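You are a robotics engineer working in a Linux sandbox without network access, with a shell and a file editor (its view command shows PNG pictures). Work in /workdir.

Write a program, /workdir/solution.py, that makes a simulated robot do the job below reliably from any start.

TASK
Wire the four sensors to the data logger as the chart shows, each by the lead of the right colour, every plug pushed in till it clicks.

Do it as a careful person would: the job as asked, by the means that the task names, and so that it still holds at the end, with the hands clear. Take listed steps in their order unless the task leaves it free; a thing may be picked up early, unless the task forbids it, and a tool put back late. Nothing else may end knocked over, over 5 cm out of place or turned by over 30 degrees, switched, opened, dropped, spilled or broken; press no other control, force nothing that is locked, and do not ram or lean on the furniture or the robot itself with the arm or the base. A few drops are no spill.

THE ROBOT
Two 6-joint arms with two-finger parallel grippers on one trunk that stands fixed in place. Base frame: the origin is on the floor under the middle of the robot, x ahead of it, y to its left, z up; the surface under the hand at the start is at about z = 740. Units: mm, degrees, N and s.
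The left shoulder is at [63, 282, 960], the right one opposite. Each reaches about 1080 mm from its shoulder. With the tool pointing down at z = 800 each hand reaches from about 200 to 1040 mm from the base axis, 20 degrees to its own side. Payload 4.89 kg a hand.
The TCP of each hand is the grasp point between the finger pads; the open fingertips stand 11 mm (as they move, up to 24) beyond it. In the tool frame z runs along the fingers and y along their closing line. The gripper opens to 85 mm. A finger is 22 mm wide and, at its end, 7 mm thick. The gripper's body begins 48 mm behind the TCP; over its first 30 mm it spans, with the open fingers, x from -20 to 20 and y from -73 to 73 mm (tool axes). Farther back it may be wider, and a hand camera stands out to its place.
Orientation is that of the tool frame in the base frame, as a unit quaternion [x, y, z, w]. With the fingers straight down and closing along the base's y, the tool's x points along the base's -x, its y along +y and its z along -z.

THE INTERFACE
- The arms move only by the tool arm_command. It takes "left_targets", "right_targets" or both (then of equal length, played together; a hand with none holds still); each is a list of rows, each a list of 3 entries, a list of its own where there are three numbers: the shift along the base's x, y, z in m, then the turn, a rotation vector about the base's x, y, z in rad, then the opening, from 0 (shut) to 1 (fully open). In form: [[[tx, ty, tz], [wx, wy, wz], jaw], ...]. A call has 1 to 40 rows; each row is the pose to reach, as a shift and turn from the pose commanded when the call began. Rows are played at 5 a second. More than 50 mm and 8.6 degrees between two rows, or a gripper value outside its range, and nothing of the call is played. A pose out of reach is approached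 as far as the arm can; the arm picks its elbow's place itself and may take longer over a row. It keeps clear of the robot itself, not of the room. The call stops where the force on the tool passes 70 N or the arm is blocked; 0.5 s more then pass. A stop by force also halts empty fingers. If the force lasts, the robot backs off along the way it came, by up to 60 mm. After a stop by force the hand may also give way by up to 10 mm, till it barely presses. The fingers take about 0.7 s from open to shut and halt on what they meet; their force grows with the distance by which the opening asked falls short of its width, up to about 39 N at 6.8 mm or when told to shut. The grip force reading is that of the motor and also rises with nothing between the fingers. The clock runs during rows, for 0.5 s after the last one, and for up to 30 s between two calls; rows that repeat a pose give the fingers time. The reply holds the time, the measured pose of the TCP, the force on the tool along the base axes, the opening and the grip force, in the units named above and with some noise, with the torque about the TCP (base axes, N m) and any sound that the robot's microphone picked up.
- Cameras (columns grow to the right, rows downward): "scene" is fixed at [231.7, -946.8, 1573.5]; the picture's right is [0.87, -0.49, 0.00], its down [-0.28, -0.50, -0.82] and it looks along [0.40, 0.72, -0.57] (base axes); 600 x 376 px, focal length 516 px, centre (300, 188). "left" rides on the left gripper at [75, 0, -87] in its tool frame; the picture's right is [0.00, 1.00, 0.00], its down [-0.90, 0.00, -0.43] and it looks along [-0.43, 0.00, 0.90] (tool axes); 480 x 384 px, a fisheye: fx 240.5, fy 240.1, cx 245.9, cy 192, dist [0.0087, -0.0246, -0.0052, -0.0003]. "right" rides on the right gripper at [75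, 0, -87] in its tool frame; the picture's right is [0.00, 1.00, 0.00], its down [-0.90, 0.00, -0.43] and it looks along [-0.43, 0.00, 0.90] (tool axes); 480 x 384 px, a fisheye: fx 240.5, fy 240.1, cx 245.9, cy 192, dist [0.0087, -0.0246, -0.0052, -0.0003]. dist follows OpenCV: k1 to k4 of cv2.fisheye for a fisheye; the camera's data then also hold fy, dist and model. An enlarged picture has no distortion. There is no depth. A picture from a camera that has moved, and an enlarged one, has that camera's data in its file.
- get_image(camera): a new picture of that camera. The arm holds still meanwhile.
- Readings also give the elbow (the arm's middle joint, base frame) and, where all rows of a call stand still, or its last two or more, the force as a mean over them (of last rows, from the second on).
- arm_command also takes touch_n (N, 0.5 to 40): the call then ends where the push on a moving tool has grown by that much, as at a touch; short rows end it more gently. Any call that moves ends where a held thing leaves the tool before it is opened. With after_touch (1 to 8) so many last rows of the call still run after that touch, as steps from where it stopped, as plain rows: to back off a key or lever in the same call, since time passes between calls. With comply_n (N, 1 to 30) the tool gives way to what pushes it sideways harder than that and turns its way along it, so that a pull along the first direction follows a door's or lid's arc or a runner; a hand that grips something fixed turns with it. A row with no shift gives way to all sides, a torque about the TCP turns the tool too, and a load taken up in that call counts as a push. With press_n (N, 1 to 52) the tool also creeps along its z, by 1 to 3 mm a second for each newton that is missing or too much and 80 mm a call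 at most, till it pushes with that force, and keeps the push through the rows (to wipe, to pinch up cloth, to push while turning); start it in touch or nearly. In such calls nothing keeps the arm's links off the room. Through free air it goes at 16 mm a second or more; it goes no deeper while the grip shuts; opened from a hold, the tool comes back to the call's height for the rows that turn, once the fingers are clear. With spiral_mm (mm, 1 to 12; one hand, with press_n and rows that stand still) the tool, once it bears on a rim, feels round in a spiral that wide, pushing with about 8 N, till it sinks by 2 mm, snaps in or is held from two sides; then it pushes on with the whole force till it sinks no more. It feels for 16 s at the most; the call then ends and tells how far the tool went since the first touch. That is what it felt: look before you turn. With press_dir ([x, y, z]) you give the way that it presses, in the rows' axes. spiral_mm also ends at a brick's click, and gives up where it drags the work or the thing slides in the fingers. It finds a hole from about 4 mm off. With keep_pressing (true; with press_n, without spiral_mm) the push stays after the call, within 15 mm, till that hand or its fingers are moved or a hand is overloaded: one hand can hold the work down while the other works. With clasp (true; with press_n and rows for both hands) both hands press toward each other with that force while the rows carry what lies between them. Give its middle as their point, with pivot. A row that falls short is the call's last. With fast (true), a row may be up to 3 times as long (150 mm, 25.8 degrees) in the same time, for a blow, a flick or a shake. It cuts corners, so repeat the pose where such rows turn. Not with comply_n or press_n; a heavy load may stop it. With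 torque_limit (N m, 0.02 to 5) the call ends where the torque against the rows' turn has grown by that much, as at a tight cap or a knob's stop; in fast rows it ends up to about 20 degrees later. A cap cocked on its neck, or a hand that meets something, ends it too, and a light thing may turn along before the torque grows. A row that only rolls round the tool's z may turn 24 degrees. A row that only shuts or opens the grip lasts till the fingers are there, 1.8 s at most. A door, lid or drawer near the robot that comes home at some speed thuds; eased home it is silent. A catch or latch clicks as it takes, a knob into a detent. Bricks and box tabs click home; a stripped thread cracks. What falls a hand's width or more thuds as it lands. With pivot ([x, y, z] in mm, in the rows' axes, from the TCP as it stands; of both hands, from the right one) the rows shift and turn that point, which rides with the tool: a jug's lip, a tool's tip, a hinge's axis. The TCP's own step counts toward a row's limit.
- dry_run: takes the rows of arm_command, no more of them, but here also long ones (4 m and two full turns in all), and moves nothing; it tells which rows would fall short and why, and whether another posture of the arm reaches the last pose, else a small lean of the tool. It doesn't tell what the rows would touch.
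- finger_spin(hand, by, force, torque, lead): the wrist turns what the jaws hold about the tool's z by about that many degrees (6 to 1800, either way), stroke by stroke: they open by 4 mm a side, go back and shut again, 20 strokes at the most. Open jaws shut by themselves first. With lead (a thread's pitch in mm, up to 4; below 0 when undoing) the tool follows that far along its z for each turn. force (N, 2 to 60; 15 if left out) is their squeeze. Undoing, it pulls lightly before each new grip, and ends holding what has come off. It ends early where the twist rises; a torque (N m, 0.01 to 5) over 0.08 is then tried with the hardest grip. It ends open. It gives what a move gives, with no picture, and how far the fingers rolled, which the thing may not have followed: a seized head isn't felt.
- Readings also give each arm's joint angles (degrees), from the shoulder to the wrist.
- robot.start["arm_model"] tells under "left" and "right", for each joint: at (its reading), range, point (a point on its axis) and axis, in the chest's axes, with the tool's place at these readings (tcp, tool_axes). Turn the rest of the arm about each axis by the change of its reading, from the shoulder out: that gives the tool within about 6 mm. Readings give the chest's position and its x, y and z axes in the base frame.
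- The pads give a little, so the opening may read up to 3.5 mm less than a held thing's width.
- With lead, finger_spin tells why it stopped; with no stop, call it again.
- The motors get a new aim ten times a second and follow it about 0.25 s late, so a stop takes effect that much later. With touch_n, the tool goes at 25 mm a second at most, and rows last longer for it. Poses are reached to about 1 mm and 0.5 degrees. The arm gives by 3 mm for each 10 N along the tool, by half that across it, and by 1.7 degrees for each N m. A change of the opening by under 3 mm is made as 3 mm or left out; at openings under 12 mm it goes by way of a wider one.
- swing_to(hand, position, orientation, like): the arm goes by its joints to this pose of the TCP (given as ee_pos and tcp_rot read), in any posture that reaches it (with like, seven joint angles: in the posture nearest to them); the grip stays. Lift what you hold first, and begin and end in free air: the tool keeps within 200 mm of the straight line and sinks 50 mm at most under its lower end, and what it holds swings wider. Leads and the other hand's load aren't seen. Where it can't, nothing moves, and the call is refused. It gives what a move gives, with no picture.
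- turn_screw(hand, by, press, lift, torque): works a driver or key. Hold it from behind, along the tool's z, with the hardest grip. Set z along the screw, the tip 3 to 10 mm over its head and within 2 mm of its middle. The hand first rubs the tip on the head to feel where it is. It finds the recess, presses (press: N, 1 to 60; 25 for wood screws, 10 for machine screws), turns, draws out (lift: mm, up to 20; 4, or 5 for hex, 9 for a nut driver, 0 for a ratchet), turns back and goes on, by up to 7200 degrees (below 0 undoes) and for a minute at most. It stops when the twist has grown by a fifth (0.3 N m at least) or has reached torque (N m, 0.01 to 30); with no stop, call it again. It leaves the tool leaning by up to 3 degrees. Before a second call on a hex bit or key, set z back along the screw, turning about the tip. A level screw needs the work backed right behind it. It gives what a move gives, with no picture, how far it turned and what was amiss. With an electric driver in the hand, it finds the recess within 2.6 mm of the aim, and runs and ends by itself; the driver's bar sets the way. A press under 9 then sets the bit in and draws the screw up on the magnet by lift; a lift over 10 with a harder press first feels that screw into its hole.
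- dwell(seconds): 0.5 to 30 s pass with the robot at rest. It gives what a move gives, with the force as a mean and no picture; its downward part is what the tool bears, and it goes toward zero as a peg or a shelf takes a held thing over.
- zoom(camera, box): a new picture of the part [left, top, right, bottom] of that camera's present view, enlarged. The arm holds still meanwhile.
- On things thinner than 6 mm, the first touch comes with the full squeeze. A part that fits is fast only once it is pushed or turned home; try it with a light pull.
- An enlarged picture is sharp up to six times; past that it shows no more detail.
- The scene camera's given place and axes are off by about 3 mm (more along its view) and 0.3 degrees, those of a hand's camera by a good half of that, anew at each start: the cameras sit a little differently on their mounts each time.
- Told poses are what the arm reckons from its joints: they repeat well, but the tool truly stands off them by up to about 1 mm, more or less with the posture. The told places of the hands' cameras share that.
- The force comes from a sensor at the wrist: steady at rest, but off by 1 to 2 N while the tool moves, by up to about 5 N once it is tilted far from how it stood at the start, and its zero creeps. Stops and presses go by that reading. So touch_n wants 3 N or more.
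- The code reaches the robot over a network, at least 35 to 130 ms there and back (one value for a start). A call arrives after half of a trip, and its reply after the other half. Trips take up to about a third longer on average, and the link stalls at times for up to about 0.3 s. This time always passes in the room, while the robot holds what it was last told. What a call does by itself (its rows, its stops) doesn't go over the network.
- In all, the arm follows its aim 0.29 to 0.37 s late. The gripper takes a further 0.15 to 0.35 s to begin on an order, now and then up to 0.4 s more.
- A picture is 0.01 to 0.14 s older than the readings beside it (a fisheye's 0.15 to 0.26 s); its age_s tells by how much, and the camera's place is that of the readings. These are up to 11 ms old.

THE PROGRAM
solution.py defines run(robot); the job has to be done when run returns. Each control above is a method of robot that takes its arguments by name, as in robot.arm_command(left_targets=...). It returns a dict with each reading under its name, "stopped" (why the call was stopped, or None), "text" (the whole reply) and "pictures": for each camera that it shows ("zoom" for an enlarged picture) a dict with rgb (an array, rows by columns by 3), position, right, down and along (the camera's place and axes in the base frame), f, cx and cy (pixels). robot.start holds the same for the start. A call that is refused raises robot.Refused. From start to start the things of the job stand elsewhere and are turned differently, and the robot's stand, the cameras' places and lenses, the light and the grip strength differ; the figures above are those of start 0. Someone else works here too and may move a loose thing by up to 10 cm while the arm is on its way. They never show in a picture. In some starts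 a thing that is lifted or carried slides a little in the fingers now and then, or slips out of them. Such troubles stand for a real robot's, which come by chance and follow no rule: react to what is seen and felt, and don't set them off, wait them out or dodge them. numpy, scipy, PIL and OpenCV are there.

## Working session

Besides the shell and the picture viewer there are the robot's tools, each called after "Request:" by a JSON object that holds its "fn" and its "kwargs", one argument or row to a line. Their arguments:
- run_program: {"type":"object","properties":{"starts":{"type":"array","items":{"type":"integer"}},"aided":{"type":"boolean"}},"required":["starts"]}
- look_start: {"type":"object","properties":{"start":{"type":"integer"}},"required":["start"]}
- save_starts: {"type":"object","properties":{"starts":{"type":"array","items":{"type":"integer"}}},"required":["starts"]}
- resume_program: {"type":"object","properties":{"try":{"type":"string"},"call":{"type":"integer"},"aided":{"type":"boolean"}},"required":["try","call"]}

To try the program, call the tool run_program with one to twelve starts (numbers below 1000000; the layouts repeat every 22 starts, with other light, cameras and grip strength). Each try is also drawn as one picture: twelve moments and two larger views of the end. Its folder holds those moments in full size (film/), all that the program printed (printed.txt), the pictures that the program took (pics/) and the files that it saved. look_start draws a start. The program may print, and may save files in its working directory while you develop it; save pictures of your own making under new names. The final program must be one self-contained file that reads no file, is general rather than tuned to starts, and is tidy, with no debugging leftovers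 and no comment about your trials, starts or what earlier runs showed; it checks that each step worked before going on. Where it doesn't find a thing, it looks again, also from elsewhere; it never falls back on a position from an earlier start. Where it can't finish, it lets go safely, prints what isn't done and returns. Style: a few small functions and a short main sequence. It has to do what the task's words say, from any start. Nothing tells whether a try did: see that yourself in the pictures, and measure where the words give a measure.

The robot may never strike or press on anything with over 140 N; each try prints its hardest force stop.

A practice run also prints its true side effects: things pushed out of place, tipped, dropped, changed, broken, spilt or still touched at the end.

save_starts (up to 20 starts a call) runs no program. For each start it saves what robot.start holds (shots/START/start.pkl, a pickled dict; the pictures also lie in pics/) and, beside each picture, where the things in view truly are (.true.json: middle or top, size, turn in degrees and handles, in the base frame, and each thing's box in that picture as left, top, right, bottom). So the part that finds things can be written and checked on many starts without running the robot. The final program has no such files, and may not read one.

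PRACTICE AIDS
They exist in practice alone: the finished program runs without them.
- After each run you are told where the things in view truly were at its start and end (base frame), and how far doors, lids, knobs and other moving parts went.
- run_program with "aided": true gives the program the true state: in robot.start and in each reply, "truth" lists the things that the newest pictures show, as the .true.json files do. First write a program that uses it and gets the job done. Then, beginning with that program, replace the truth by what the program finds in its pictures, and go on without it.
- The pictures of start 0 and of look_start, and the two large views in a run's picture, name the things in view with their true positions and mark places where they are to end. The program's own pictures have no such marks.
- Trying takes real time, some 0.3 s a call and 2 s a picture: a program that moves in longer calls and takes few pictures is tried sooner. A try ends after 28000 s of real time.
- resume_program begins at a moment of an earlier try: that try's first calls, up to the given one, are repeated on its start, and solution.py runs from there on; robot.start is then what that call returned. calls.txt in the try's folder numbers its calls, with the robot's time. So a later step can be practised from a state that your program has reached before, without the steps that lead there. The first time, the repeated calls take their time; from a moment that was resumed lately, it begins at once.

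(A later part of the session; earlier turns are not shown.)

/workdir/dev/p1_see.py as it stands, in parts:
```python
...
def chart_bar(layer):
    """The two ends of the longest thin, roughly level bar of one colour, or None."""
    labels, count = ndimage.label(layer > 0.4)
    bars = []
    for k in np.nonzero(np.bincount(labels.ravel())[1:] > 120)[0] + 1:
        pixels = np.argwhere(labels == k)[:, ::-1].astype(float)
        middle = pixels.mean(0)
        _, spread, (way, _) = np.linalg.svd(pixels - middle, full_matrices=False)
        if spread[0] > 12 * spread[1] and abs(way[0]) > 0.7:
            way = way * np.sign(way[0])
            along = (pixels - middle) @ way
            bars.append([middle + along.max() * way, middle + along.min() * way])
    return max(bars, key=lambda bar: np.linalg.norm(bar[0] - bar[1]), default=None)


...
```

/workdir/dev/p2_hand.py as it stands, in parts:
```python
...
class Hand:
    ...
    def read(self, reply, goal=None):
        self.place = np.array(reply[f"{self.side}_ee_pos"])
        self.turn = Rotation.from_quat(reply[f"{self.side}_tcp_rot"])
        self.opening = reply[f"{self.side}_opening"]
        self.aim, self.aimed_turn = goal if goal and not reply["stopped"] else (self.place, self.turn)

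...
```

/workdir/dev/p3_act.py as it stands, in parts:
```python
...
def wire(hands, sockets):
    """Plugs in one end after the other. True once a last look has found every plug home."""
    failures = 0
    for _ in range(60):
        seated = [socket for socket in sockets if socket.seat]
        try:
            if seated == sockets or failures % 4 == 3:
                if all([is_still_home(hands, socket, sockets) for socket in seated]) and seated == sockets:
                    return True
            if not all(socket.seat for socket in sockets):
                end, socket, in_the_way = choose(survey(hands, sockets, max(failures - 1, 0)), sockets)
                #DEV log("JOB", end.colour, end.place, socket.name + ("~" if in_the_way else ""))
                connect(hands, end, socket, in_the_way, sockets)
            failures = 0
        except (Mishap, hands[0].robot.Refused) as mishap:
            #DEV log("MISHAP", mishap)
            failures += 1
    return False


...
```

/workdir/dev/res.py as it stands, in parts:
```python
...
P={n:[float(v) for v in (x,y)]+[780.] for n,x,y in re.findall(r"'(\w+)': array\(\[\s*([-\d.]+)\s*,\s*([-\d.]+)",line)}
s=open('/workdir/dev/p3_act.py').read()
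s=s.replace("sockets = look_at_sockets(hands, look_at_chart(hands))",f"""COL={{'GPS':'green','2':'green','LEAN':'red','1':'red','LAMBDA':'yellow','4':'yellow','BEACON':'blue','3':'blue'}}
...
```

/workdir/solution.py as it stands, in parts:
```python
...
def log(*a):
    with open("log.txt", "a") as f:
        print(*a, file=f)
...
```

```bash
cd /workdir && python3 - <<'E'
p='dev/p3_act.py'
s=open(p).read()
a='''            #DEV log("MISHAP", mishap)
            failures += 1
'''
b='''            #DEV log("MISHAP", mishap)
            print(f"While wiring: {mishap}.")
            failures += 1
'''
assert a in s; s=s.replace(a,b)
open(p,'w').write(s)
E
cat dev/p1_see.py dev/p2_hand.py dev/p3_act.py | grep -v '#DEV ' > solution.py
python3 - <<'E'
import ast,builtins,re,symtable
src=open('/workdir/solution.py').read()
tree=ast.parse(src); compile(src,'solution.py','exec')
print(len(src.splitlines()),'lines; longest',max(map(len,src.splitlines())))
top={n.name for n in tree.body if isinstance(n,(ast.FunctionDef,ast.ClassDef))}
for n in tree.body:
    if isinstance(n,ast.Assign):
        top|={x.id for t in n.targets for x in ast.walk(t) if isinstance(x,ast.Name)}
    if isinstance(n,(ast.Import,ast.ImportFrom)):
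        top|={(a.asname or a.name) for a in n.names}
def walk(t):
    yield t
    for c in t.get_children(): yield from walk(c)
used=set()
for t in walk(symtable.symtable(src,'s','exec')):
    for s in t.get_symbols():
        if s.is_global() and s.is_referenced():
            used.add(s.get_name())
        elif t.get_type()=='function' and s.is_local() and s.is_assigned() and not s.is_referenced() and s.get_name()!='_':
            if not any(s.get_name() in [x.get_name() for x in c.get_symbols() if x.is_free()] for c in walk(t)):
                print('unused local',t.get_name(),s.get_name())
        elif t.get_type()=='function' and s.is_parameter() and not s.is_referenced() and s.get_name() not in('self','.0'):
            if not any(s.get_name() in [x.get_name() for x in c.get_symbols() if x.is_free()] for c in walk(t)):
                print('unused param',t.get_name(),s.get_name())
print('undefined',used-top-set(dir(builtins)))
print('unused',top-used)
meths=[m.name for c in tree.body if isinstance(c,ast.ClassDef) for m in c.body if isinstance(m,ast.FunctionDef)]
print('unused methods',[m for m in meths if not re.search(r'\.'+m+r'\b',src) and m!='__init__'])
print(sorted(((n.end_lineno-n.lineno+1,n.name) for n in ast.walk(tree) if isinstance(n,ast.FunctionDef)),reverse=True)[:6])
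E
grep -nE 'DEV|\blog\(|SPITE|\bopen\(|truth|pickle|json|start [0-9]|trial|run [0-9]' solution.py; grep -n "print(" solution.py; cp solution.py dev/sol_final.py; md5sum solution.py
```

```text
1066 lines; longest 120
unused param read_words words
unused local read_words patch
unused local chart_bar count
unused local read_chart cell
unused param circle radius
unused local outline circle
unused local cords_on_top shares
unused local rows jaw
unused local rows share
unused param move_both middle
unused param move_both spread
unused param move_both lean
unused local survey least_score
unused param drags other
unused local pull_clear nearest
undefined set()
unused {'run'}
unused methods []
[(23, 'read_chart'), (22, 'survey'), (21, 'choose'), (20, 'is_still_home'), (18, 'pull_clear'), (18, 'free_spot')]
182:    return np.log(cv2.GaussianBlur(pic["rgb"].max(2).astype(np.float32) + 8, (0, 0), blur))
599:            print(f"While looking round: {mishap}.")
1049:            print(f"While wiring: {mishap}.")
1058:        print("Not done: nothing is wired.")
1064:        print("All eight plugs are in.")
1066:        print(f"Not done: no plug in {empty}." if empty else "Not done: not every plug is sure to be home.")
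24c398f25d37654797dce117dc9d4d50  solution.py
```

```bash
cd /workdir && sed -i 's/    labels, count = ndimage.label(layer > 0.4)/    labels, _ = ndimage.label(layer > 0.4)/' dev/p1_see.py && cat dev/p1_see.py dev/p2_hand.py dev/p3_act.py | grep -v '#DEV ' > solution.py && python3 -c "compile(open('solution.py').read(),'s','exec')" && sed -n '/^def chart_bar/,/^def read_chart/p' solution.py && cp solution.py dev/sol_final.py && md5sum solution.py
cat > dev/check.py <<'E'
# checks a pasted-free record: reads each try's own report, if the folder holds one
import sys,glob,os
for d in sorted(glob.glob('/workdir/runs/%s_*'%sys.argv[1])):
    print(os.path.basename(d), open(d+'/printed.txt').read().strip().replace('\n',' | '))
E
ls runs/028_start507
```

```text
def chart_bar(layer):
    """The two ends of the longest thin, roughly level bar of one colour, or None."""
    labels, _ = ndimage.label(layer > 0.4)
    bars = []
    for k in np.nonzero(np.bincount(labels.ravel())[1:] > 120)[0] + 1:
        pixels = np.argwhere(labels == k)[:, ::-1].astype(float)
        middle = pixels.mean(0)
        _, spread, (way, _) = np.linalg.svd(pixels - middle, full_matrices=False)
        if spread[0] > 12 * spread[1] and abs(way[0]) > 0.7:
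            way = way * np.sign(way[0])
            along = (pixels - middle) @ way
            bars.append([middle + along.max() * way, middle + along.min() * way])
    return max(bars, key=lambda bar: np.linalg.norm(bar[0] - bar[1]), default=None)


def read_chart(pic):
10667d3e171e8fe8f415059509d928b5  solution.py
calls.txt
film
film.png
log.txt
pics
printed.txt
solution.py
```

Request:
{"fn": "run_program", "kwargs": {
  "starts": [1100,1101,1102,1103,1104,1105,1106,1107,1108,1109,1110]
}}

```text
start 1100: the program ran to its end; ended at 512 s after 295 calls; force stops 0; side effects: none; picture: runs/029_start1100/film.png
truly, at the start (base frame, mm): green lead middle [574.0, 156.0, 742.0]; green plug middle [684.0, 269.0, 747.0], turned -67.0 degrees; green plug middle [717.0, 149.0, 747.0], turned -63.0 degrees; red lead middle [617.0, 45.0, 745.0]; red plug middle [761.0, 75.0, 747.0], turned -101.0 degrees; red plug middle [743.0, -31.0, 747.0], turned -98.0 degrees; yellow lead middle [664.0, -41.0, 743.0]; yellow plug middle [817.0, -23.0, 747.0], turned -111.0 degrees; yellow plug middle [767.0, -154.0, 747.0], turned -110.0 degrees; blue lead middle [623.0, -273.0, 743.0]; blue plug middle [768.0, -223.0, 747.0], turned -98.0 degrees; blue plug middle [748.0, -362.0, 747.0], turned -98.0 degrees
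truly, at the end (base frame, mm): green lead middle [747.0, 160.0, 760.0]; green plug middle [869.0, 300.0, 780.0], turned -90.0 degrees; green plug middle [869.0, 20.0, 780.0], turned -90.0 degrees; red lead middle [758.0, 131.0, 758.0]; red plug middle [869.0, 60.0, 780.0], turned -90.0 degrees; red plug middle [869.0, 180.0, 780.0], turned -90.0 degrees; yellow lead middle [735.0, -115.0, 757.0]; yellow plug middle [869.0, -60.0, 780.0], turned -90.0 degrees; yellow plug middle [869.0, -180.0, 780.0], turned -90.0 degrees; blue lead middle [747.0, -161.0, 761.0]; blue plug middle [869.0, -20.0, 780.0], turned -90.0 degrees; blue plug middle [869.0, -300.0, 780.0], turned -90.0 degrees
All eight plugs are in.

start 1101: the program ran to its end; ended at 378 s after 227 calls; force stops 0; side effects: none; picture: runs/029_start1101/film.png
truly, at the start (base frame, mm): green lead middle [635.0, 199.0, 743.0]; green plug middle [765.0, 282.0, 747.0], turned -84.0 degrees; green plug middle [778.0, 143.0, 747.0], turned -84.0 degrees; red lead middle [579.0, -82.0, 744.0]; red plug middle [721.0, -20.0, 747.0], turned -92.0 degrees; red plug middle [709.0, -160.0, 747.0], turned -95.0 degrees; yellow lead middle [601.0, -183.0, 744.0]; yellow plug middle [733.0, -115.0, 747.0], turned -87.0 degrees; yellow plug middle [742.0, -254.0, 747.0], turned -95.0 degrees; blue lead middle [622.0, -234.0, 743.0]; blue plug middle [784.0, -212.0, 747.0], turned -110.0 degrees; blue plug middle [718.0, -338.0, 747.0], turned -102.0 degrees
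truly, at the end (base frame, mm): green lead middle [697.0, 61.0, 762.0]; green plug middle [819.0, 200.0, 780.0], turned -90.0 degrees; green plug middle [819.0, -80.0, 780.0], turned -90.0 degrees; red lead middle [684.0, 23.0, 757.0]; red plug middle [819.0, 80.0, 780.0], turned -90.0 degrees; red plug middle [819.0, -40.0, 780.0], turned -90.0 degrees; yellow lead middle [684.0, -221.0, 758.0]; yellow plug middle [819.0, -160.0, 780.0], turned -90.0 degrees; yellow plug middle [819.0, -280.0, 780.0], turned -90.0 degrees; blue lead middle [697.0, -258.0, 759.0]; blue plug middle [819.0, -120.0, 780.0], turned -90.0 degrees; blue plug middle [819.0, -400.0, 780.0], turned -90.0 degrees
All eight plugs are in.

start 1102: the program ran to its end; ended at 438 s after 263 calls; force stops 0; side effects: none; picture: runs/029_start1102/film.png
truly, at the start (base frame, mm): green lead middle [592.0, 157.0, 743.0]; green plug middle [710.0, 226.0, 747.0], turned -76.0 degrees; green plug middle [744.0, 90.0, 747.0], turned -76.0 degrees; red lead middle [512.0, 47.0, 744.0]; red plug middle [664.0, 72.0, 747.0], turned -108.0 degrees; red plug middle [620.0, -62.0, 747.0], turned -108.0 degrees; yellow lead middle [554.0, -69.0, 743.0]; yellow plug middle [700.0, -22.0, 747.0], turned -99.0 degrees; yellow plug middle [678.0, -160.0, 747.0], turned -99.0 degrees; blue lead middle [533.0, -338.0, 743.0]; blue plug middle [641.0, -229.0, 747.0], turned -72.0 degrees; blue plug middle [685.0, -362.0, 747.0], turned -72.0 degrees
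truly, at the end (base frame, mm): green lead middle [650.0, 175.0, 760.0]; green plug middle [769.0, 300.0, 780.0], turned -90.0 degrees; green plug middle [769.0, 20.0, 780.0], turned -90.0 degrees; red lead middle [634.0, 117.0, 758.0]; red plug middle [769.0, 180.0, 780.0], turned -90.0 degrees; red plug middle [769.0, 60.0, 780.0], turned -90.0 degrees; yellow lead middle [635.0, -123.0, 757.0]; yellow plug middle [769.0, -60.0, 780.0], turned -90.0 degrees; yellow plug middle [769.0, -180.0, 780.0], turned -90.0 degrees; blue lead middle [647.0, -161.0, 761.0]; blue plug middle [769.0, -20.0, 780.0], turned -90.0 degrees; blue plug middle [769.0, -300.0, 780.0], turned -90.0 degrees
All eight plugs are in.

start 1103: the program ran to its end; ended at 396 s after 245 calls; force stops 0; side effects: none; picture: runs/029_start1103/film.png
truly, at the start (base frame, mm): green lead middle [580.0, 276.0, 743.0]; green plug middle [686.0, 388.0, 747.0], turned -70.0 degrees; green plug middle [733.0, 256.0, 747.0], turned -70.0 degrees; red lead middle [619.0, 99.0, 743.0]; red plug middle [730.0, 203.0, 747.0], turned -74.0 degrees; red plug middle [772.0, 69.0, 747.0], turned -75.0 degrees; yellow lead middle [628.0, 81.0, 744.0]; yellow plug middle [783.0, 136.0, 747.0], turned -92.0 degrees; yellow plug middle [744.0, -4.0, 747.0], turned -95.0 degrees; blue lead middle [637.0, -192.0, 743.0]; blue plug middle [790.0, -177.0, 747.0], turned -112.0 degrees; blue plug middle [738.0, -307.0, 747.0], turned -111.0 degrees
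truly, at the end (base frame, mm): green lead middle [697.0, 211.0, 762.0]; green plug middle [819.0, 350.0, 780.0], turned -90.0 degrees; green plug middle [819.0, 70.0, 780.0], turned -90.0 degrees; red lead middle [684.0, 165.0, 757.0]; red plug middle [819.0, 230.0, 780.0], turned -90.0 degrees; red plug middle [819.0, 110.0, 780.0], turned -90.0 degrees; yellow lead middle [684.0, -66.0, 757.0]; yellow plug middle [819.0, -10.0, 780.0], turned -90.0 degrees; yellow plug middle [819.0, -130.0, 780.0], turned -90.0 degrees; blue lead middle [697.0, -111.0, 761.0]; blue plug middle [819.0, 30.0, 780.0], turned -90.0 degrees; blue plug middle [819.0, -250.0, 780.0], turned -90.0 degrees
All eight plugs are in.

start 1104: the program ran to its end; ended at 486 s after 294 calls; force stops 0; side effects: none; picture: runs/029_start1104/film.png
truly, at the start (base frame, mm): green lead middle [555.0, 246.0, 741.0]; green plug middle [687.0, 324.0, 747.0], turned -86.0 degrees; green plug middle [694.0, 184.0, 747.0], turned -86.0 degrees; red lead middle [635.0, 183.0, 744.0]; red plug middle [788.0, 204.0, 747.0], turned -110.0 degrees; red plug middle [741.0, 72.0, 747.0], turned -109.0 degrees; yellow lead middle [682.0, 94.0, 743.0]; yellow plug middle [834.0, 74.0, 747.0], turned -125.0 degrees; yellow plug middle [753.0, -41.0, 747.0], turned -125.0 degrees; blue lead middle [649.0, -232.0, 743.0]; blue plug middle [785.0, -162.0, 747.0], turned -90.0 degrees; blue plug middle [786.0, -302.0, 747.0], turned -90.0 degrees
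truly, at the end (base frame, mm): green lead middle [746.0, 211.0, 763.0]; green plug middle [869.0, 350.0, 780.0], turned -90.0 degrees; green plug middle [869.0, 70.0, 780.0], turned -90.0 degrees; red lead middle [734.0, 183.0, 758.0]; red plug middle [869.0, 230.0, 780.0], turned -90.0 degrees; red plug middle [869.0, 110.0, 780.0], turned -90.0 degrees; yellow lead middle [735.0, -73.0, 757.0]; yellow plug middle [869.0, -10.0, 780.0], turned -90.0 degrees; yellow plug middle [869.0, -130.0, 780.0], turned -90.0 degrees; blue lead middle [747.0, -111.0, 761.0]; blue plug middle [869.0, 30.0, 780.0], turned -90.0 degrees; blue plug middle [869.0, -250.0, 780.0], turned -90.0 degrees
While wiring: stopped in row 10 (left hand): the force on the tool changed by as much as was asked; the commanded pose now lies on the row's line, as far along as the tool got.
All eight plugs are in.

start 1105: the program ran to its end; ended at 423 s after 263 calls; force stops 0; side effects: none; picture: runs/029_start1105/film.png
truly, at the start (base frame, mm): green lead middle [656.0, 303.0, 743.0]; green plug middle [810.0, 304.0, 747.0], turned -117.0 degrees; green plug middle [747.0, 179.0, 747.0], turned -117.0 degrees; red lead middle [675.0, 90.0, 743.0]; red plug middle [822.0, 132.0, 747.0], turned -101.0 degrees; red plug middle [796.0, -5.0, 747.0], turned -101.0 degrees; yellow lead middle [693.0, -144.0, 744.0]; yellow plug middle [821.0, -60.0, 747.0], turned -84.0 degrees; yellow plug middle [836.0, -199.0, 747.0], turned -84.0 degrees; blue lead middle [668.0, -199.0, 743.0]; blue plug middle [808.0, -136.0, 747.0], turned -93.0 degrees; blue plug middle [801.0, -276.0, 747.0], turned -93.0 degrees
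truly, at the end (base frame, mm): green lead middle [747.0, 111.0, 762.0]; green plug middle [869.0, 250.0, 780.0], turned -90.0 degrees; green plug middle [869.0, -30.0, 780.0], turned -90.0 degrees; red lead middle [734.0, 65.0, 757.0]; red plug middle [869.0, 130.0, 780.0], turned -90.0 degrees; red plug middle [869.0, 10.0, 780.0], turned -90.0 degrees; yellow lead middle [734.0, -165.0, 758.0]; yellow plug middle [869.0, -110.0, 780.0], turned -90.0 degrees; yellow plug middle [869.0, -230.0, 780.0], turned -90.0 degrees; blue lead middle [747.0, -210.0, 759.0]; blue plug middle [869.0, -70.0, 780.0], turned -90.0 degrees; blue plug middle [869.0, -350.0, 780.0], turned -90.0 degrees
While wiring: stopped in row 11 (left hand): the held thing left the tool; the commanded pose is now the measured one.
All eight plugs are in.

start 1106: the program ran to its end; ended at 406 s after 245 calls; force stops 0; side effects: none; picture: runs/029_start1106/film.png
truly, at the start (base frame, mm): green lead middle [573.0, 259.0, 743.0]; green plug middle [697.0, 349.0, 747.0], turned -81.0 degrees; green plug middle [719.0, 211.0, 747.0], turned -81.0 degrees; red lead middle [571.0, 28.0, 744.0]; red plug middle [661.0, 149.0, 747.0], turned -64.0 degrees; red plug middle [729.0, 22.0, 747.0], turned -72.0 degrees; yellow lead middle [569.0, 12.0, 743.0]; yellow plug middle [697.0, 99.0, 747.0], turned -82.0 degrees; yellow plug middle [712.0, -41.0, 747.0], turned -83.0 degrees; blue lead middle [547.0, -366.0, 743.0]; blue plug middle [631.0, -238.0, 747.0], turned -61.0 degrees; blue plug middle [700.0, -359.0, 747.0], turned -60.0 degrees
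truly, at the end (base frame, mm): green lead middle [648.0, 161.0, 759.0]; green plug middle [769.0, 300.0, 780.0], turned -90.0 degrees; green plug middle [769.0, 20.0, 780.0], turned -90.0 degrees; red lead middle [662.0, 60.0, 761.0]; red plug middle [769.0, 180.0, 780.0], turned -90.0 degrees; red plug middle [769.0, 60.0, 780.0], turned -90.0 degrees; yellow lead middle [637.0, -104.0, 757.0]; yellow plug middle [769.0, -60.0, 780.0], turned -90.0 degrees; yellow plug middle [769.0, -180.0, 780.0], turned -90.0 degrees; blue lead middle [647.0, -161.0, 761.0]; blue plug middle [769.0, -20.0, 780.0], turned -90.0 degrees; blue plug middle [769.0, -300.0, 780.0], turned -90.0 degrees
All eight plugs are in.

start 1107: the program ran to its end; ended at 498 s after 283 calls; force stops 0; side effects: none; picture: runs/029_start1107/film.png
truly, at the start (base frame, mm): green lead middle [644.0, 376.0, 743.0]; green plug middle [796.0, 401.0, 747.0], turned -108.0 degrees; green plug middle [753.0, 268.0, 747.0], turned -108.0 degrees; red lead middle [588.0, 56.0, 743.0]; red plug middle [710.0, 149.0, 747.0], turned -80.0 degrees; red plug middle [735.0, 12.0, 747.0], turned -80.0 degrees; yellow lead middle [589.0, -151.0, 743.0]; yellow plug middle [689.0, -36.0, 747.0], turned -74.0 degrees; yellow plug middle [742.0, -167.0, 747.0], turned -69.0 degrees; blue lead middle [521.0, -164.0, 741.0]; blue plug middle [656.0, -94.0, 747.0], turned -90.0 degrees; blue plug middle [657.0, -224.0, 747.0], turned -81.0 degrees
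truly, at the end (base frame, mm): green lead middle [696.0, 157.0, 760.0]; green plug middle [819.0, 300.0, 780.0], turned -90.0 degrees; green plug middle [819.0, 20.0, 780.0], turned -90.0 degrees; red lead middle [697.0, 149.0, 758.0]; red plug middle [819.0, 180.0, 780.0], turned -90.0 degrees; red plug middle [819.0, 60.0, 780.0], turned -90.0 degrees; yellow lead middle [685.0, -124.0, 757.0]; yellow plug middle [819.0, -60.0, 780.0], turned -90.0 degrees; yellow plug middle [819.0, -180.0, 780.0], turned -90.0 degrees; blue lead middle [697.0, -161.0, 761.0]; blue plug middle [819.0, -20.0, 780.0], turned -90.0 degrees; blue plug middle [819.0, -300.0, 780.0], turned -90.0 degrees
All eight plugs are in.

start 1108: the program ran to its end; ended at 461 s after 264 calls; force stops 0; side effects: none; picture: runs/029_start1108/film.png
truly, at the start (base frame, mm): green lead middle [647.0, 264.0, 743.0]; green plug middle [774.0, 351.0, 747.0], turned -83.0 degrees; green plug middle [791.0, 212.0, 747.0], turned -83.0 degrees; red lead middle [635.0, 87.0, 743.0]; red plug middle [765.0, 169.0, 747.0], turned -85.0 degrees; red plug middle [778.0, 29.0, 747.0], turned -85.0 degrees; yellow lead middle [670.0, -114.0, 743.0]; yellow plug middle [784.0, -24.0, 747.0], turned -84.0 degrees; yellow plug middle [825.0, -161.0, 747.0], turned -80.0 degrees; blue lead middle [643.0, -148.0, 744.0]; blue plug middle [789.0, -96.0, 747.0], turned -94.0 degrees; blue plug middle [769.0, -234.0, 747.0], turned -98.0 degrees
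truly, at the end (base frame, mm): green lead middle [747.0, 161.0, 762.0]; green plug middle [869.0, 300.0, 780.0], turned -90.0 degrees; green plug middle [869.0, 20.0, 780.0], turned -90.0 degrees; red lead middle [734.0, 115.0, 757.0]; red plug middle [869.0, 180.0, 780.0], turned -90.0 degrees; red plug middle [869.0, 60.0, 780.0], turned -90.0 degrees; yellow lead middle [735.0, -124.0, 757.0]; yellow plug middle [869.0, -60.0, 780.0], turned -90.0 degrees; yellow plug middle [869.0, -180.0, 780.0], turned -90.0 degrees; blue lead middle [747.0, -161.0, 761.0]; blue plug middle [869.0, -20.0, 780.0], turned -90.0 degrees; blue plug middle [869.0, -300.0, 780.0], turned -90.0 degrees; wiring chart middle [1109.0, 128.0, 873.0], turned -103.0 degrees
All eight plugs are in.

start 1109: the program ran to its end; ended at 443 s after 264 calls; force stops 0; side effects: none; picture: runs/029_start1109/film.png
truly, at the start (base frame, mm): green lead middle [609.0, 272.0, 744.0]; green plug middle [763.0, 277.0, 747.0], turned -119.0 degrees; green plug middle [693.0, 135.0, 747.0], turned -119.0 degrees; red lead middle [590.0, 127.0, 743.0]; red plug middle [718.0, 223.0, 747.0], turned -81.0 degrees; red plug middle [730.0, 81.0, 747.0], turned -81.0 degrees; yellow lead middle [604.0, -85.0, 743.0]; yellow plug middle [714.0, 22.0, 747.0], turned -73.0 degrees; yellow plug middle [755.0, -111.0, 747.0], turned -73.0 degrees; blue lead middle [496.0, -211.0, 737.0]; blue plug middle [630.0, -132.0, 748.0], turned -84.0 degrees; blue plug middle [633.0, -277.0, 747.0], turned -89.0 degrees
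truly, at the end (base frame, mm): green lead middle [697.0, 211.0, 762.0]; green plug middle [819.0, 350.0, 780.0], turned -90.0 degrees; green plug middle [819.0, 70.0, 780.0], turned -90.0 degrees; red lead middle [684.0, 164.0, 757.0]; red plug middle [819.0, 230.0, 780.0], turned -90.0 degrees; red plug middle [819.0, 110.0, 780.0], turned -90.0 degrees; yellow lead middle [684.0, -66.0, 757.0]; yellow plug middle [819.0, -10.0, 780.0], turned -90.0 degrees; yellow plug middle [819.0, -130.0, 780.0], turned -90.0 degrees; blue lead middle [697.0, -111.0, 761.0]; blue plug middle [819.0, 30.0, 780.0], turned -90.0 degrees; blue plug middle [819.0, -250.0, 780.0], turned -90.0 degrees; wiring chart middle [1064.0, -80.0, 873.0], turned -100.0 degrees
All eight plugs are in.

start 1110: the program ran to its end; ended at 510 s after 296 calls; force stops 0; side effects: none; picture: runs/029_start1110/film.png
truly, at the start (base frame, mm): green lead middle [637.0, 300.0, 744.0]; green plug middle [753.0, 403.0, 747.0], turned -76.0 degrees; green plug middle [785.0, 269.0, 747.0], turned -77.0 degrees; red lead middle [636.0, 177.0, 745.0]; red plug middle [798.0, 165.0, 747.0], turned -118.0 degrees; red plug middle [706.0, 43.0, 747.0], turned -122.0 degrees; yellow lead middle [656.0, 31.0, 743.0]; yellow plug middle [794.0, 98.0, 747.0], turned -95.0 degrees; yellow plug middle [790.0, -46.0, 747.0], turned -94.0 degrees; blue lead middle [588.0, -225.0, 742.0]; blue plug middle [715.0, -140.0, 747.0], turned -84.0 degrees; blue plug middle [731.0, -279.0, 747.0], turned -84.0 degrees
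truly, at the end (base frame, mm): green lead middle [747.0, 210.0, 761.0]; green plug middle [869.0, 350.0, 780.0], turned -90.0 degrees; green plug middle [869.0, 70.0, 780.0], turned -90.0 degrees; red lead middle [735.0, 174.0, 757.0]; red plug middle [869.0, 230.0, 780.0], turned -90.0 degrees; red plug middle [869.0, 110.0, 780.0], turned -90.0 degrees; yellow lead middle [734.0, -68.0, 757.0]; yellow plug middle [869.0, -10.0, 780.0], turned -90.0 degrees; yellow plug middle [869.0, -130.0, 780.0], turned -90.0 degrees; blue lead middle [747.0, -111.0, 761.0]; blue plug middle [869.0, 30.0, 780.0], turned -90.0 degrees; blue plug middle [869.0, -250.0, 780.0], turned -90.0 degrees
All eight plugs are in.
```

```bash
cd /workdir && head -c 600 runs/029_start1104/calls.txt; echo; grep -n -i "left the tool\|thud\|held thing" runs/029_start110[45]/calls.txt | cut -c1-300 | head; ls runs/029_start1104/pics | wc -l
```

```text
1 2.3 s arm_command
2 2.4 s zoom
3 2.5 s zoom
4 4.1 s arm_command
5 4.2 s zoom
6 4.4 s zoom
7 6.7 s arm_command
8 6.8 s zoom
9 6.9 s zoom
10 7.0 s zoom
11 7.2 s zoom
12 10.0 s arm_command
13 11.9 s arm_command
14 12.0 s zoom
15 13.6 s arm_command
16 13.7 s zoom
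17 15.2 s arm_command
18 15.3 s zoom
19 17.4 s arm_command
20 17.5 s zoom
21 21.5 s arm_command
22 24.8 s arm_command
23 24.9 s zoom
24 26.0 s arm_command
25 26.1 s zoom
26 27.7 s arm_command
27 27.8 s zoom
28 29.5 s arm_command
29 29.6 s zoom
30 31.7 s arm_command
31 31.9 s get_image
32 32.7 s get_image
33 39.6 s arm_command
34 39.7 s 
180
```

Request:
{"fn": "run_program", "kwargs": {
  "starts": [1111,1112,1113,1114,1115,1116,1117,1118,1119,1120,1121]
}}

```text
start 1111: the program ran to its end; ended at 403 s after 245 calls; force stops 0; side effects: none; picture: runs/030_start1111/film.png
truly, at the start (base frame, mm): green lead middle [634.0, 348.0, 743.0]; green plug middle [786.0, 330.0, 747.0], turned -124.0 degrees; green plug middle [708.0, 213.0, 747.0], turned -124.0 degrees; red lead middle [607.0, -9.0, 744.0]; red plug middle [639.0, 127.0, 747.0], turned -48.0 degrees; red plug middle [774.0, 36.0, 747.0], turned -61.0 degrees; yellow lead middle [599.0, -33.0, 743.0]; yellow plug middle [755.0, -44.0, 747.0], turned -123.0 degrees; yellow plug middle [679.0, -163.0, 747.0], turned -121.0 degrees; blue lead middle [585.0, -279.0, 743.0]; blue plug middle [728.0, -224.0, 747.0], turned -96.0 degrees; blue plug middle [713.0, -363.0, 747.0], turned -96.0 degrees
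truly, at the end (base frame, mm): green lead middle [697.0, 161.0, 759.0]; green plug middle [819.0, 300.0, 780.0], turned -90.0 degrees; green plug middle [819.0, 20.0, 780.0], turned -90.0 degrees; red lead middle [695.0, 86.0, 758.0]; red plug middle [819.0, 180.0, 780.0], turned -90.0 degrees; red plug middle [819.0, 60.0, 780.0], turned -90.0 degrees; yellow lead middle [695.0, -82.0, 758.0]; yellow plug middle [819.0, -60.0, 780.0], turned -91.0 degrees; yellow plug middle [819.0, -180.0, 780.0], turned -90.0 degrees; blue lead middle [697.0, -159.0, 760.0]; blue plug middle [819.0, -20.0, 780.0], turned -90.0 degrees; blue plug middle [819.0, -300.0, 780.0], turned -90.0 degrees
All eight plugs are in.

start 1112: the program ran to its end; ended at 362 s after 228 calls; force stops 0; side effects: none; picture: runs/030_start1112/film.png
truly, at the start (base frame, mm): green lead middle [677.0, 159.0, 743.0]; green plug middle [803.0, 246.0, 747.0], turned -83.0 degrees; green plug middle [821.0, 107.0, 747.0], turned -83.0 degrees; red lead middle [708.0, 88.0, 744.0]; red plug middle [847.0, 162.0, 747.0], turned -87.0 degrees; red plug middle [843.0, 23.0, 747.0], turned -89.0 degrees; yellow lead middle [660.0, -179.0, 743.0]; yellow plug middle [743.0, -51.0, 747.0], turned -60.0 degrees; yellow plug middle [813.0, -172.0, 747.0], turned -60.0 degrees; blue lead middle [653.0, -347.0, 743.0]; blue plug middle [764.0, -241.0, 747.0], turned -73.0 degrees; blue plug middle [804.0, -375.0, 747.0], turned -73.0 degrees
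truly, at the end (base frame, mm): green lead middle [747.0, 160.0, 759.0]; green plug middle [869.0, 300.0, 780.0], turned -90.0 degrees; green plug middle [869.0, 20.0, 780.0], turned -90.0 degrees; red lead middle [734.0, 117.0, 758.0]; red plug middle [869.0, 180.0, 780.0], turned -90.0 degrees; red plug middle [869.0, 60.0, 780.0], turned -90.0 degrees; yellow lead middle [734.0, -115.0, 757.0]; yellow plug middle [869.0, -60.0, 780.0], turned -90.0 degrees; yellow plug middle [869.0, -180.0, 780.0], turned -90.0 degrees; blue lead middle [747.0, -161.0, 761.0]; blue plug middle [869.0, -20.0, 780.0], turned -90.0 degrees; blue plug middle [869.0, -300.0, 780.0], turned -90.0 degrees
All eight plugs are in.

start 1113: the program ran to its end; ended at 493 s after 283 calls; force stops 0; side effects: none; picture: runs/030_start1113/film.png
truly, at the start (base frame, mm): green lead middle [507.0, 258.0, 739.0]; green plug middle [642.0, 329.0, 747.0], turned -90.0 degrees; green plug middle [645.0, 189.0, 747.0], turned -90.0 degrees; red lead middle [641.0, 219.0, 743.0]; red plug middle [794.0, 228.0, 747.0], turned -114.0 degrees; red plug middle [737.0, 100.0, 747.0], turned -114.0 degrees; yellow lead middle [614.0, -85.0, 744.0]; yellow plug middle [724.0, 24.0, 747.0], turned -73.0 degrees; yellow plug middle [764.0, -111.0, 747.0], turned -67.0 degrees; blue lead middle [618.0, -62.0, 745.0]; blue plug middle [766.0, -62.0, 747.0], turned -116.0 degrees; blue plug middle [712.0, -188.0, 747.0], turned -116.0 degrees
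truly, at the end (base frame, mm): green lead middle [697.0, 211.0, 762.0]; green plug middle [819.0, 350.0, 780.0], turned -90.0 degrees; green plug middle [819.0, 70.0, 780.0], turned -90.0 degrees; red lead middle [684.0, 165.0, 757.0]; red plug middle [819.0, 230.0, 780.0], turned -90.0 degrees; red plug middle [819.0, 110.0, 780.0], turned -90.0 degrees; yellow lead middle [684.0, -69.0, 758.0]; yellow plug middle [819.0, -10.0, 780.0], turned -90.0 degrees; yellow plug middle [819.0, -130.0, 780.0], turned -90.0 degrees; blue lead middle [697.0, -110.0, 759.0]; blue plug middle [819.0, 30.0, 780.0], turned -90.0 degrees; blue plug middle [819.0, -250.0, 780.0], turned -90.0 degrees
All eight plugs are in.

start 1114: the program ran to its end; ended at 546 s after 300 calls; force stops 0; side effects: none; picture: runs/030_start1114/film.png
truly, at the start (base frame, mm): green lead middle [641.0, 191.0, 744.0]; green plug middle [749.0, 303.0, 747.0], turned -69.0 degrees; green plug middle [790.0, 171.0, 747.0], turned -72.0 degrees; red lead middle [642.0, 251.0, 744.0]; red plug middle [795.0, 239.0, 747.0], turned -121.0 degrees; red plug middle [723.0, 119.0, 747.0], turned -124.0 degrees; yellow lead middle [608.0, 48.0, 744.0]; yellow plug middle [758.0, 17.0, 747.0], turned -129.0 degrees; yellow plug middle [669.0, -92.0, 747.0], turned -129.0 degrees; blue lead middle [624.0, -310.0, 743.0]; blue plug middle [731.0, -201.0, 747.0], turned -72.0 degrees; blue plug middle [776.0, -333.0, 747.0], turned -71.0 degrees
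truly, at the end (base frame, mm): green lead middle [697.0, 215.0, 761.0]; green plug middle [819.0, 350.0, 780.0], turned -90.0 degrees; green plug middle [819.0, 70.0, 780.0], turned -90.0 degrees; red lead middle [684.0, 163.0, 759.0]; red plug middle [819.0, 230.0, 780.0], turned -90.0 degrees; red plug middle [819.0, 110.0, 780.0], turned -90.0 degrees; yellow lead middle [686.0, -86.0, 756.0]; yellow plug middle [819.0, -10.0, 780.0], turned -90.0 degrees; yellow plug middle [819.0, -130.0, 780.0], turned -90.0 degrees; blue lead middle [697.0, -111.0, 761.0]; blue plug middle [819.0, 30.0, 780.0], turned -90.0 degrees; blue plug middle [819.0, -250.0, 780.0], turned -90.0 degrees
While wiring: the fingers came down on something.
While wiring: the fingers came down on something.
All eight plugs are in.

start 1115: the program ran to its end; ended at 342 s after 227 calls; force stops 0; side effects: none; picture: runs/030_start1115/film.png
truly, at the start (base frame, mm): green lead middle [502.0, 352.0, 743.0]; green plug middle [655.0, 346.0, 747.0], turned -119.0 degrees; green plug middle [587.0, 224.0, 747.0], turned -119.0 degrees; red lead middle [559.0, 50.0, 743.0]; red plug middle [674.0, 151.0, 747.0], turned -76.0 degrees; red plug middle [708.0, 16.0, 747.0], turned -76.0 degrees; yellow lead middle [605.0, -112.0, 744.0]; yellow plug middle [742.0, -42.0, 747.0], turned -90.0 degrees; yellow plug middle [741.0, -182.0, 747.0], turned -90.0 degrees; blue lead middle [492.0, -128.0, 743.0]; blue plug middle [645.0, -113.0, 747.0], turned -112.0 degrees; blue plug middle [593.0, -243.0, 747.0], turned -112.0 degrees; wiring chart middle [966.0, -86.0, 873.0], turned -93.0 degrees
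truly, at the end (base frame, mm): green lead middle [647.0, 161.0, 762.0]; green plug middle [769.0, 300.0, 780.0], turned -90.0 degrees; green plug middle [769.0, 20.0, 780.0], turned -90.0 degrees; red lead middle [634.0, 115.0, 757.0]; red plug middle [769.0, 180.0, 780.0], turned -90.0 degrees; red plug middle [769.0, 60.0, 780.0], turned -90.0 degrees; yellow lead middle [634.0, -121.0, 758.0]; yellow plug middle [769.0, -60.0, 780.0], turned -90.0 degrees; yellow plug middle [769.0, -180.0, 780.0], turned -90.0 degrees; blue lead middle [647.0, -158.0, 759.0]; blue plug middle [769.0, -20.0, 780.0], turned -90.0 degrees; blue plug middle [769.0, -300.0, 780.0], turned -90.0 degrees; wiring chart middle [966.0, -86.0, 873.0], turned -93.0 degrees
All eight plugs are in.

start 1116: the program ran to its end; ended at 428 s after 264 calls; force stops 0; side effects: none; picture: runs/030_start1116/film.png
truly, at the start (base frame, mm): green lead middle [682.0, 351.0, 743.0]; green plug middle [828.0, 410.0, 747.0], turned -91.0 degrees; green plug middle [809.0, 281.0, 747.0], turned -91.0 degrees; red lead middle [663.0, 222.0, 745.0]; red plug middle [811.0, 186.0, 747.0], turned -126.0 degrees; red plug middle [732.0, 87.0, 747.0], turned -130.0 degrees; yellow lead middle [673.0, 90.0, 744.0]; yellow plug middle [819.0, 116.0, 747.0], turned -109.0 degrees; yellow plug middle [787.0, -21.0, 747.0], turned -111.0 degrees; blue lead middle [710.0, -229.0, 743.0]; blue plug middle [838.0, -145.0, 747.0], turned -84.0 degrees; blue plug middle [853.0, -284.0, 747.0], turned -84.0 degrees
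truly, at the end (base frame, mm): green lead middle [747.0, 211.0, 762.0]; green plug middle [869.0, 350.0, 780.0], turned -90.0 degrees; green plug middle [869.0, 70.0, 780.0], turned -90.0 degrees; red lead middle [735.0, 174.0, 757.0]; red plug middle [869.0, 230.0, 780.0], turned -90.0 degrees; red plug middle [869.0, 110.0, 780.0], turned -90.0 degrees; yellow lead middle [735.0, -65.0, 757.0]; yellow plug middle [869.0, -10.0, 780.0], turned -90.0 degrees; yellow plug middle [869.0, -130.0, 780.0], turned -90.0 degrees; blue lead middle [747.0, -111.0, 761.0]; blue plug middle [869.0, 30.0, 780.0], turned -90.0 degrees; blue plug middle [869.0, -250.0, 780.0], turned -90.0 degrees
All eight plugs are in.

start 1117: the program ran to its end; ended at 446 s after 263 calls; force stops 0; side effects: none; picture: runs/030_start1117/film.png
truly, at the start (base frame, mm): green lead middle [581.0, 192.0, 742.0]; green plug middle [697.0, 292.0, 747.0], turned -76.0 degrees; green plug middle [730.0, 156.0, 747.0], turned -76.0 degrees; red lead middle [634.0, -116.0, 743.0]; red plug middle [723.0, -4.0, 747.0], turned -73.0 degrees; red plug middle [799.0, -130.0, 747.0], turned -69.0 degrees; yellow lead middle [618.0, -140.0, 744.0]; yellow plug middle [755.0, -76.0, 747.0], turned -88.0 degrees; yellow plug middle [754.0, -202.0, 747.0], turned -90.0 degrees; blue lead middle [653.0, -312.0, 743.0]; blue plug middle [801.0, -274.0, 747.0], turned -103.0 degrees; blue plug middle [771.0, -410.0, 747.0], turned -103.0 degrees
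truly, at the end (base frame, mm): green lead middle [747.0, 111.0, 762.0]; green plug middle [869.0, 250.0, 780.0], turned -90.0 degrees; green plug middle [869.0, -30.0, 780.0], turned -90.0 degrees; red lead middle [734.0, 71.0, 757.0]; red plug middle [869.0, 130.0, 780.0], turned -90.0 degrees; red plug middle [869.0, 10.0, 780.0], turned -90.0 degrees; yellow lead middle [734.0, -174.0, 757.0]; yellow plug middle [869.0, -110.0, 779.0], turned -90.0 degrees; yellow plug middle [869.0, -230.0, 780.0], turned -90.0 degrees; blue lead middle [747.0, -211.0, 761.0]; blue plug middle [869.0, -70.0, 780.0], turned -90.0 degrees; blue plug middle [869.0, -350.0, 780.0], turned -90.0 degrees
All eight plugs are in.

start 1118: the program ran to its end; ended at 403 s after 246 calls; force stops 0; side effects: none; picture: runs/030_start1118/film.png
truly, at the start (base frame, mm): green lead middle [649.0, 129.0, 743.0]; green plug middle [749.0, 245.0, 747.0], turned -68.0 degrees; green plug middle [801.0, 115.0, 747.0], turned -68.0 degrees; red lead middle [577.0, 74.0, 744.0]; red plug middle [704.0, 160.0, 747.0], turned -82.0 degrees; red plug middle [721.0, 22.0, 747.0], turned -83.0 degrees; yellow lead middle [637.0, -110.0, 743.0]; yellow plug middle [771.0, -43.0, 747.0], turned -88.0 degrees; yellow plug middle [776.0, -183.0, 747.0], turned -88.0 degrees; blue lead middle [505.0, -259.0, 739.0]; blue plug middle [644.0, -195.0, 747.0], turned -93.0 degrees; blue plug middle [638.0, -335.0, 747.0], turned -93.0 degrees
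truly, at the end (base frame, mm): green lead middle [697.0, 160.0, 759.0]; green plug middle [819.0, 300.0, 780.0], turned -90.0 degrees; green plug middle [819.0, 20.0, 780.0], turned -90.0 degrees; red lead middle [684.0, 122.0, 758.0]; red plug middle [819.0, 180.0, 780.0], turned -90.0 degrees; red plug middle [819.0, 60.0, 780.0], turned -90.0 degrees; yellow lead middle [685.0, -115.0, 757.0]; yellow plug middle [819.0, -60.0, 780.0], turned -90.0 degrees; yellow plug middle [819.0, -180.0, 780.0], turned -90.0 degrees; blue lead middle [697.0, -161.0, 761.0]; blue plug middle [819.0, -20.0, 780.0], turned -90.0 degrees; blue plug middle [819.0, -300.0, 780.0], turned -90.0 degrees
All eight plugs are in.

start 1119: the program ran to its end; ended at 405 s after 246 calls; force stops 0; side effects: none; picture: runs/030_start1119/film.png
truly, at the start (base frame, mm): green lead middle [534.0, 170.0, 742.0]; green plug middle [660.0, 258.0, 747.0], turned -82.0 degrees; green plug middle [679.0, 119.0, 747.0], turned -82.0 degrees; red lead middle [642.0, -100.0, 743.0]; red plug middle [777.0, -32.0, 747.0], turned -89.0 degrees; red plug middle [780.0, -172.0, 747.0], turned -88.0 degrees; yellow lead middle [611.0, -218.0, 745.0]; yellow plug middle [737.0, -133.0, 747.0], turned -87.0 degrees; yellow plug middle [756.0, -273.0, 747.0], turned -82.0 degrees; blue lead middle [555.0, -341.0, 743.0]; blue plug middle [640.0, -213.0, 747.0], turned -59.0 degrees; blue plug middle [708.0, -335.0, 747.0], turned -60.0 degrees
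truly, at the end (base frame, mm): green lead middle [697.0, 61.0, 762.0]; green plug middle [819.0, 200.0, 780.0], turned -90.0 degrees; green plug middle [819.0, -80.0, 780.0], turned -90.0 degrees; red lead middle [684.0, 23.0, 757.0]; red plug middle [819.0, 80.0, 780.0], turned -90.0 degrees; red plug middle [819.0, -40.0, 780.0], turned -90.0 degrees; yellow lead middle [684.0, -215.0, 758.0]; yellow plug middle [819.0, -160.0, 780.0], turned -90.0 degrees; yellow plug middle [819.0, -280.0, 780.0], turned -90.0 degrees; blue lead middle [697.0, -260.0, 759.0]; blue plug middle [819.0, -120.0, 780.0], turned -90.0 degrees; blue plug middle [819.0, -400.0, 780.0], turned -90.0 degrees
All eight plugs are in.

start 1120: the program ran to its end; ended at 397 s after 250 calls; force stops 0; side effects: none; picture: runs/030_start1120/film.png
truly, at the start (base frame, mm): green lead middle [688.0, 73.0, 743.0]; green plug middle [788.0, 184.0, 747.0], turned -67.0 degrees; green plug middle [844.0, 56.0, 747.0], turned -66.0 degrees; red lead middle [603.0, -77.0, 744.0]; red plug middle [733.0, 3.0, 747.0], turned -85.0 degrees; red plug middle [745.0, -136.0, 747.0], turned -88.0 degrees; yellow lead middle [643.0, -169.0, 743.0]; yellow plug middle [745.0, -54.0, 747.0], turned -69.0 degrees; yellow plug middle [795.0, -185.0, 747.0], turned -69.0 degrees; blue lead middle [679.0, -407.0, 743.0]; blue plug middle [799.0, -310.0, 747.0], turned -78.0 degrees; blue plug middle [827.0, -448.0, 747.0], turned -78.0 degrees
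truly, at the end (base frame, mm): green lead middle [748.0, 114.0, 759.0]; green plug middle [869.0, 250.0, 780.0], turned -90.0 degrees; green plug middle [869.0, -30.0, 780.0], turned -90.0 degrees; red lead middle [734.0, 70.0, 758.0]; red plug middle [869.0, 130.0, 780.0], turned -90.0 degrees; red plug middle [869.0, 10.0, 780.0], turned -90.0 degrees; yellow lead middle [737.0, -188.0, 757.0]; yellow plug middle [869.0, -110.0, 780.0], turned -90.0 degrees; yellow plug middle [869.0, -230.0, 780.0], turned -90.0 degrees; blue lead middle [747.0, -207.0, 761.0]; blue plug middle [869.0, -70.0, 780.0], turned -90.0 degrees; blue plug middle [869.0, -350.0, 780.0], turned -90.0 degrees
All eight plugs are in.

start 1121: the program ran to its end; ended at 521 s after 301 calls; force stops 0; side effects: none; picture: runs/030_start1121/film.png
truly, at the start (base frame, mm): green lead middle [537.0, 179.0, 743.0]; green plug middle [622.0, 307.0, 747.0], turned -60.0 degrees; green plug middle [691.0, 185.0, 747.0], turned -61.0 degrees; red lead middle [650.0, 150.0, 743.0]; red plug middle [785.0, 222.0, 747.0], turned -89.0 degrees; red plug middle [787.0, 82.0, 747.0], turned -89.0 degrees; yellow lead middle [628.0, 7.0, 744.0]; yellow plug middle [713.0, 161.0, 747.0], turned -45.0 degrees; yellow plug middle [767.0, 1.0, 747.0], turned -61.0 degrees; blue lead middle [506.0, -174.0, 739.0]; blue plug middle [600.0, -52.0, 747.0], turned -66.0 degrees; blue plug middle [659.0, -180.0, 747.0], turned -65.0 degrees
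truly, at the end (base frame, mm): green lead middle [697.0, 211.0, 762.0]; green plug middle [819.0, 350.0, 780.0], turned -90.0 degrees; green plug middle [819.0, 70.0, 780.0], turned -90.0 degrees; red lead middle [684.0, 173.0, 757.0]; red plug middle [819.0, 230.0, 780.0], turned -90.0 degrees; red plug middle [819.0, 110.0, 780.0], turned -90.0 degrees; yellow lead middle [701.0, -67.0, 759.0]; yellow plug middle [819.0, -130.0, 780.0], turned -90.0 degrees; yellow plug middle [819.0, -10.0, 780.0], turned -90.0 degrees; blue lead middle [697.0, -111.0, 760.0]; blue plug middle [819.0, 30.0, 780.0], turned -90.0 degrees; blue plug middle [819.0, -250.0, 780.0], turned -90.0 degrees
All eight plugs are in.
```

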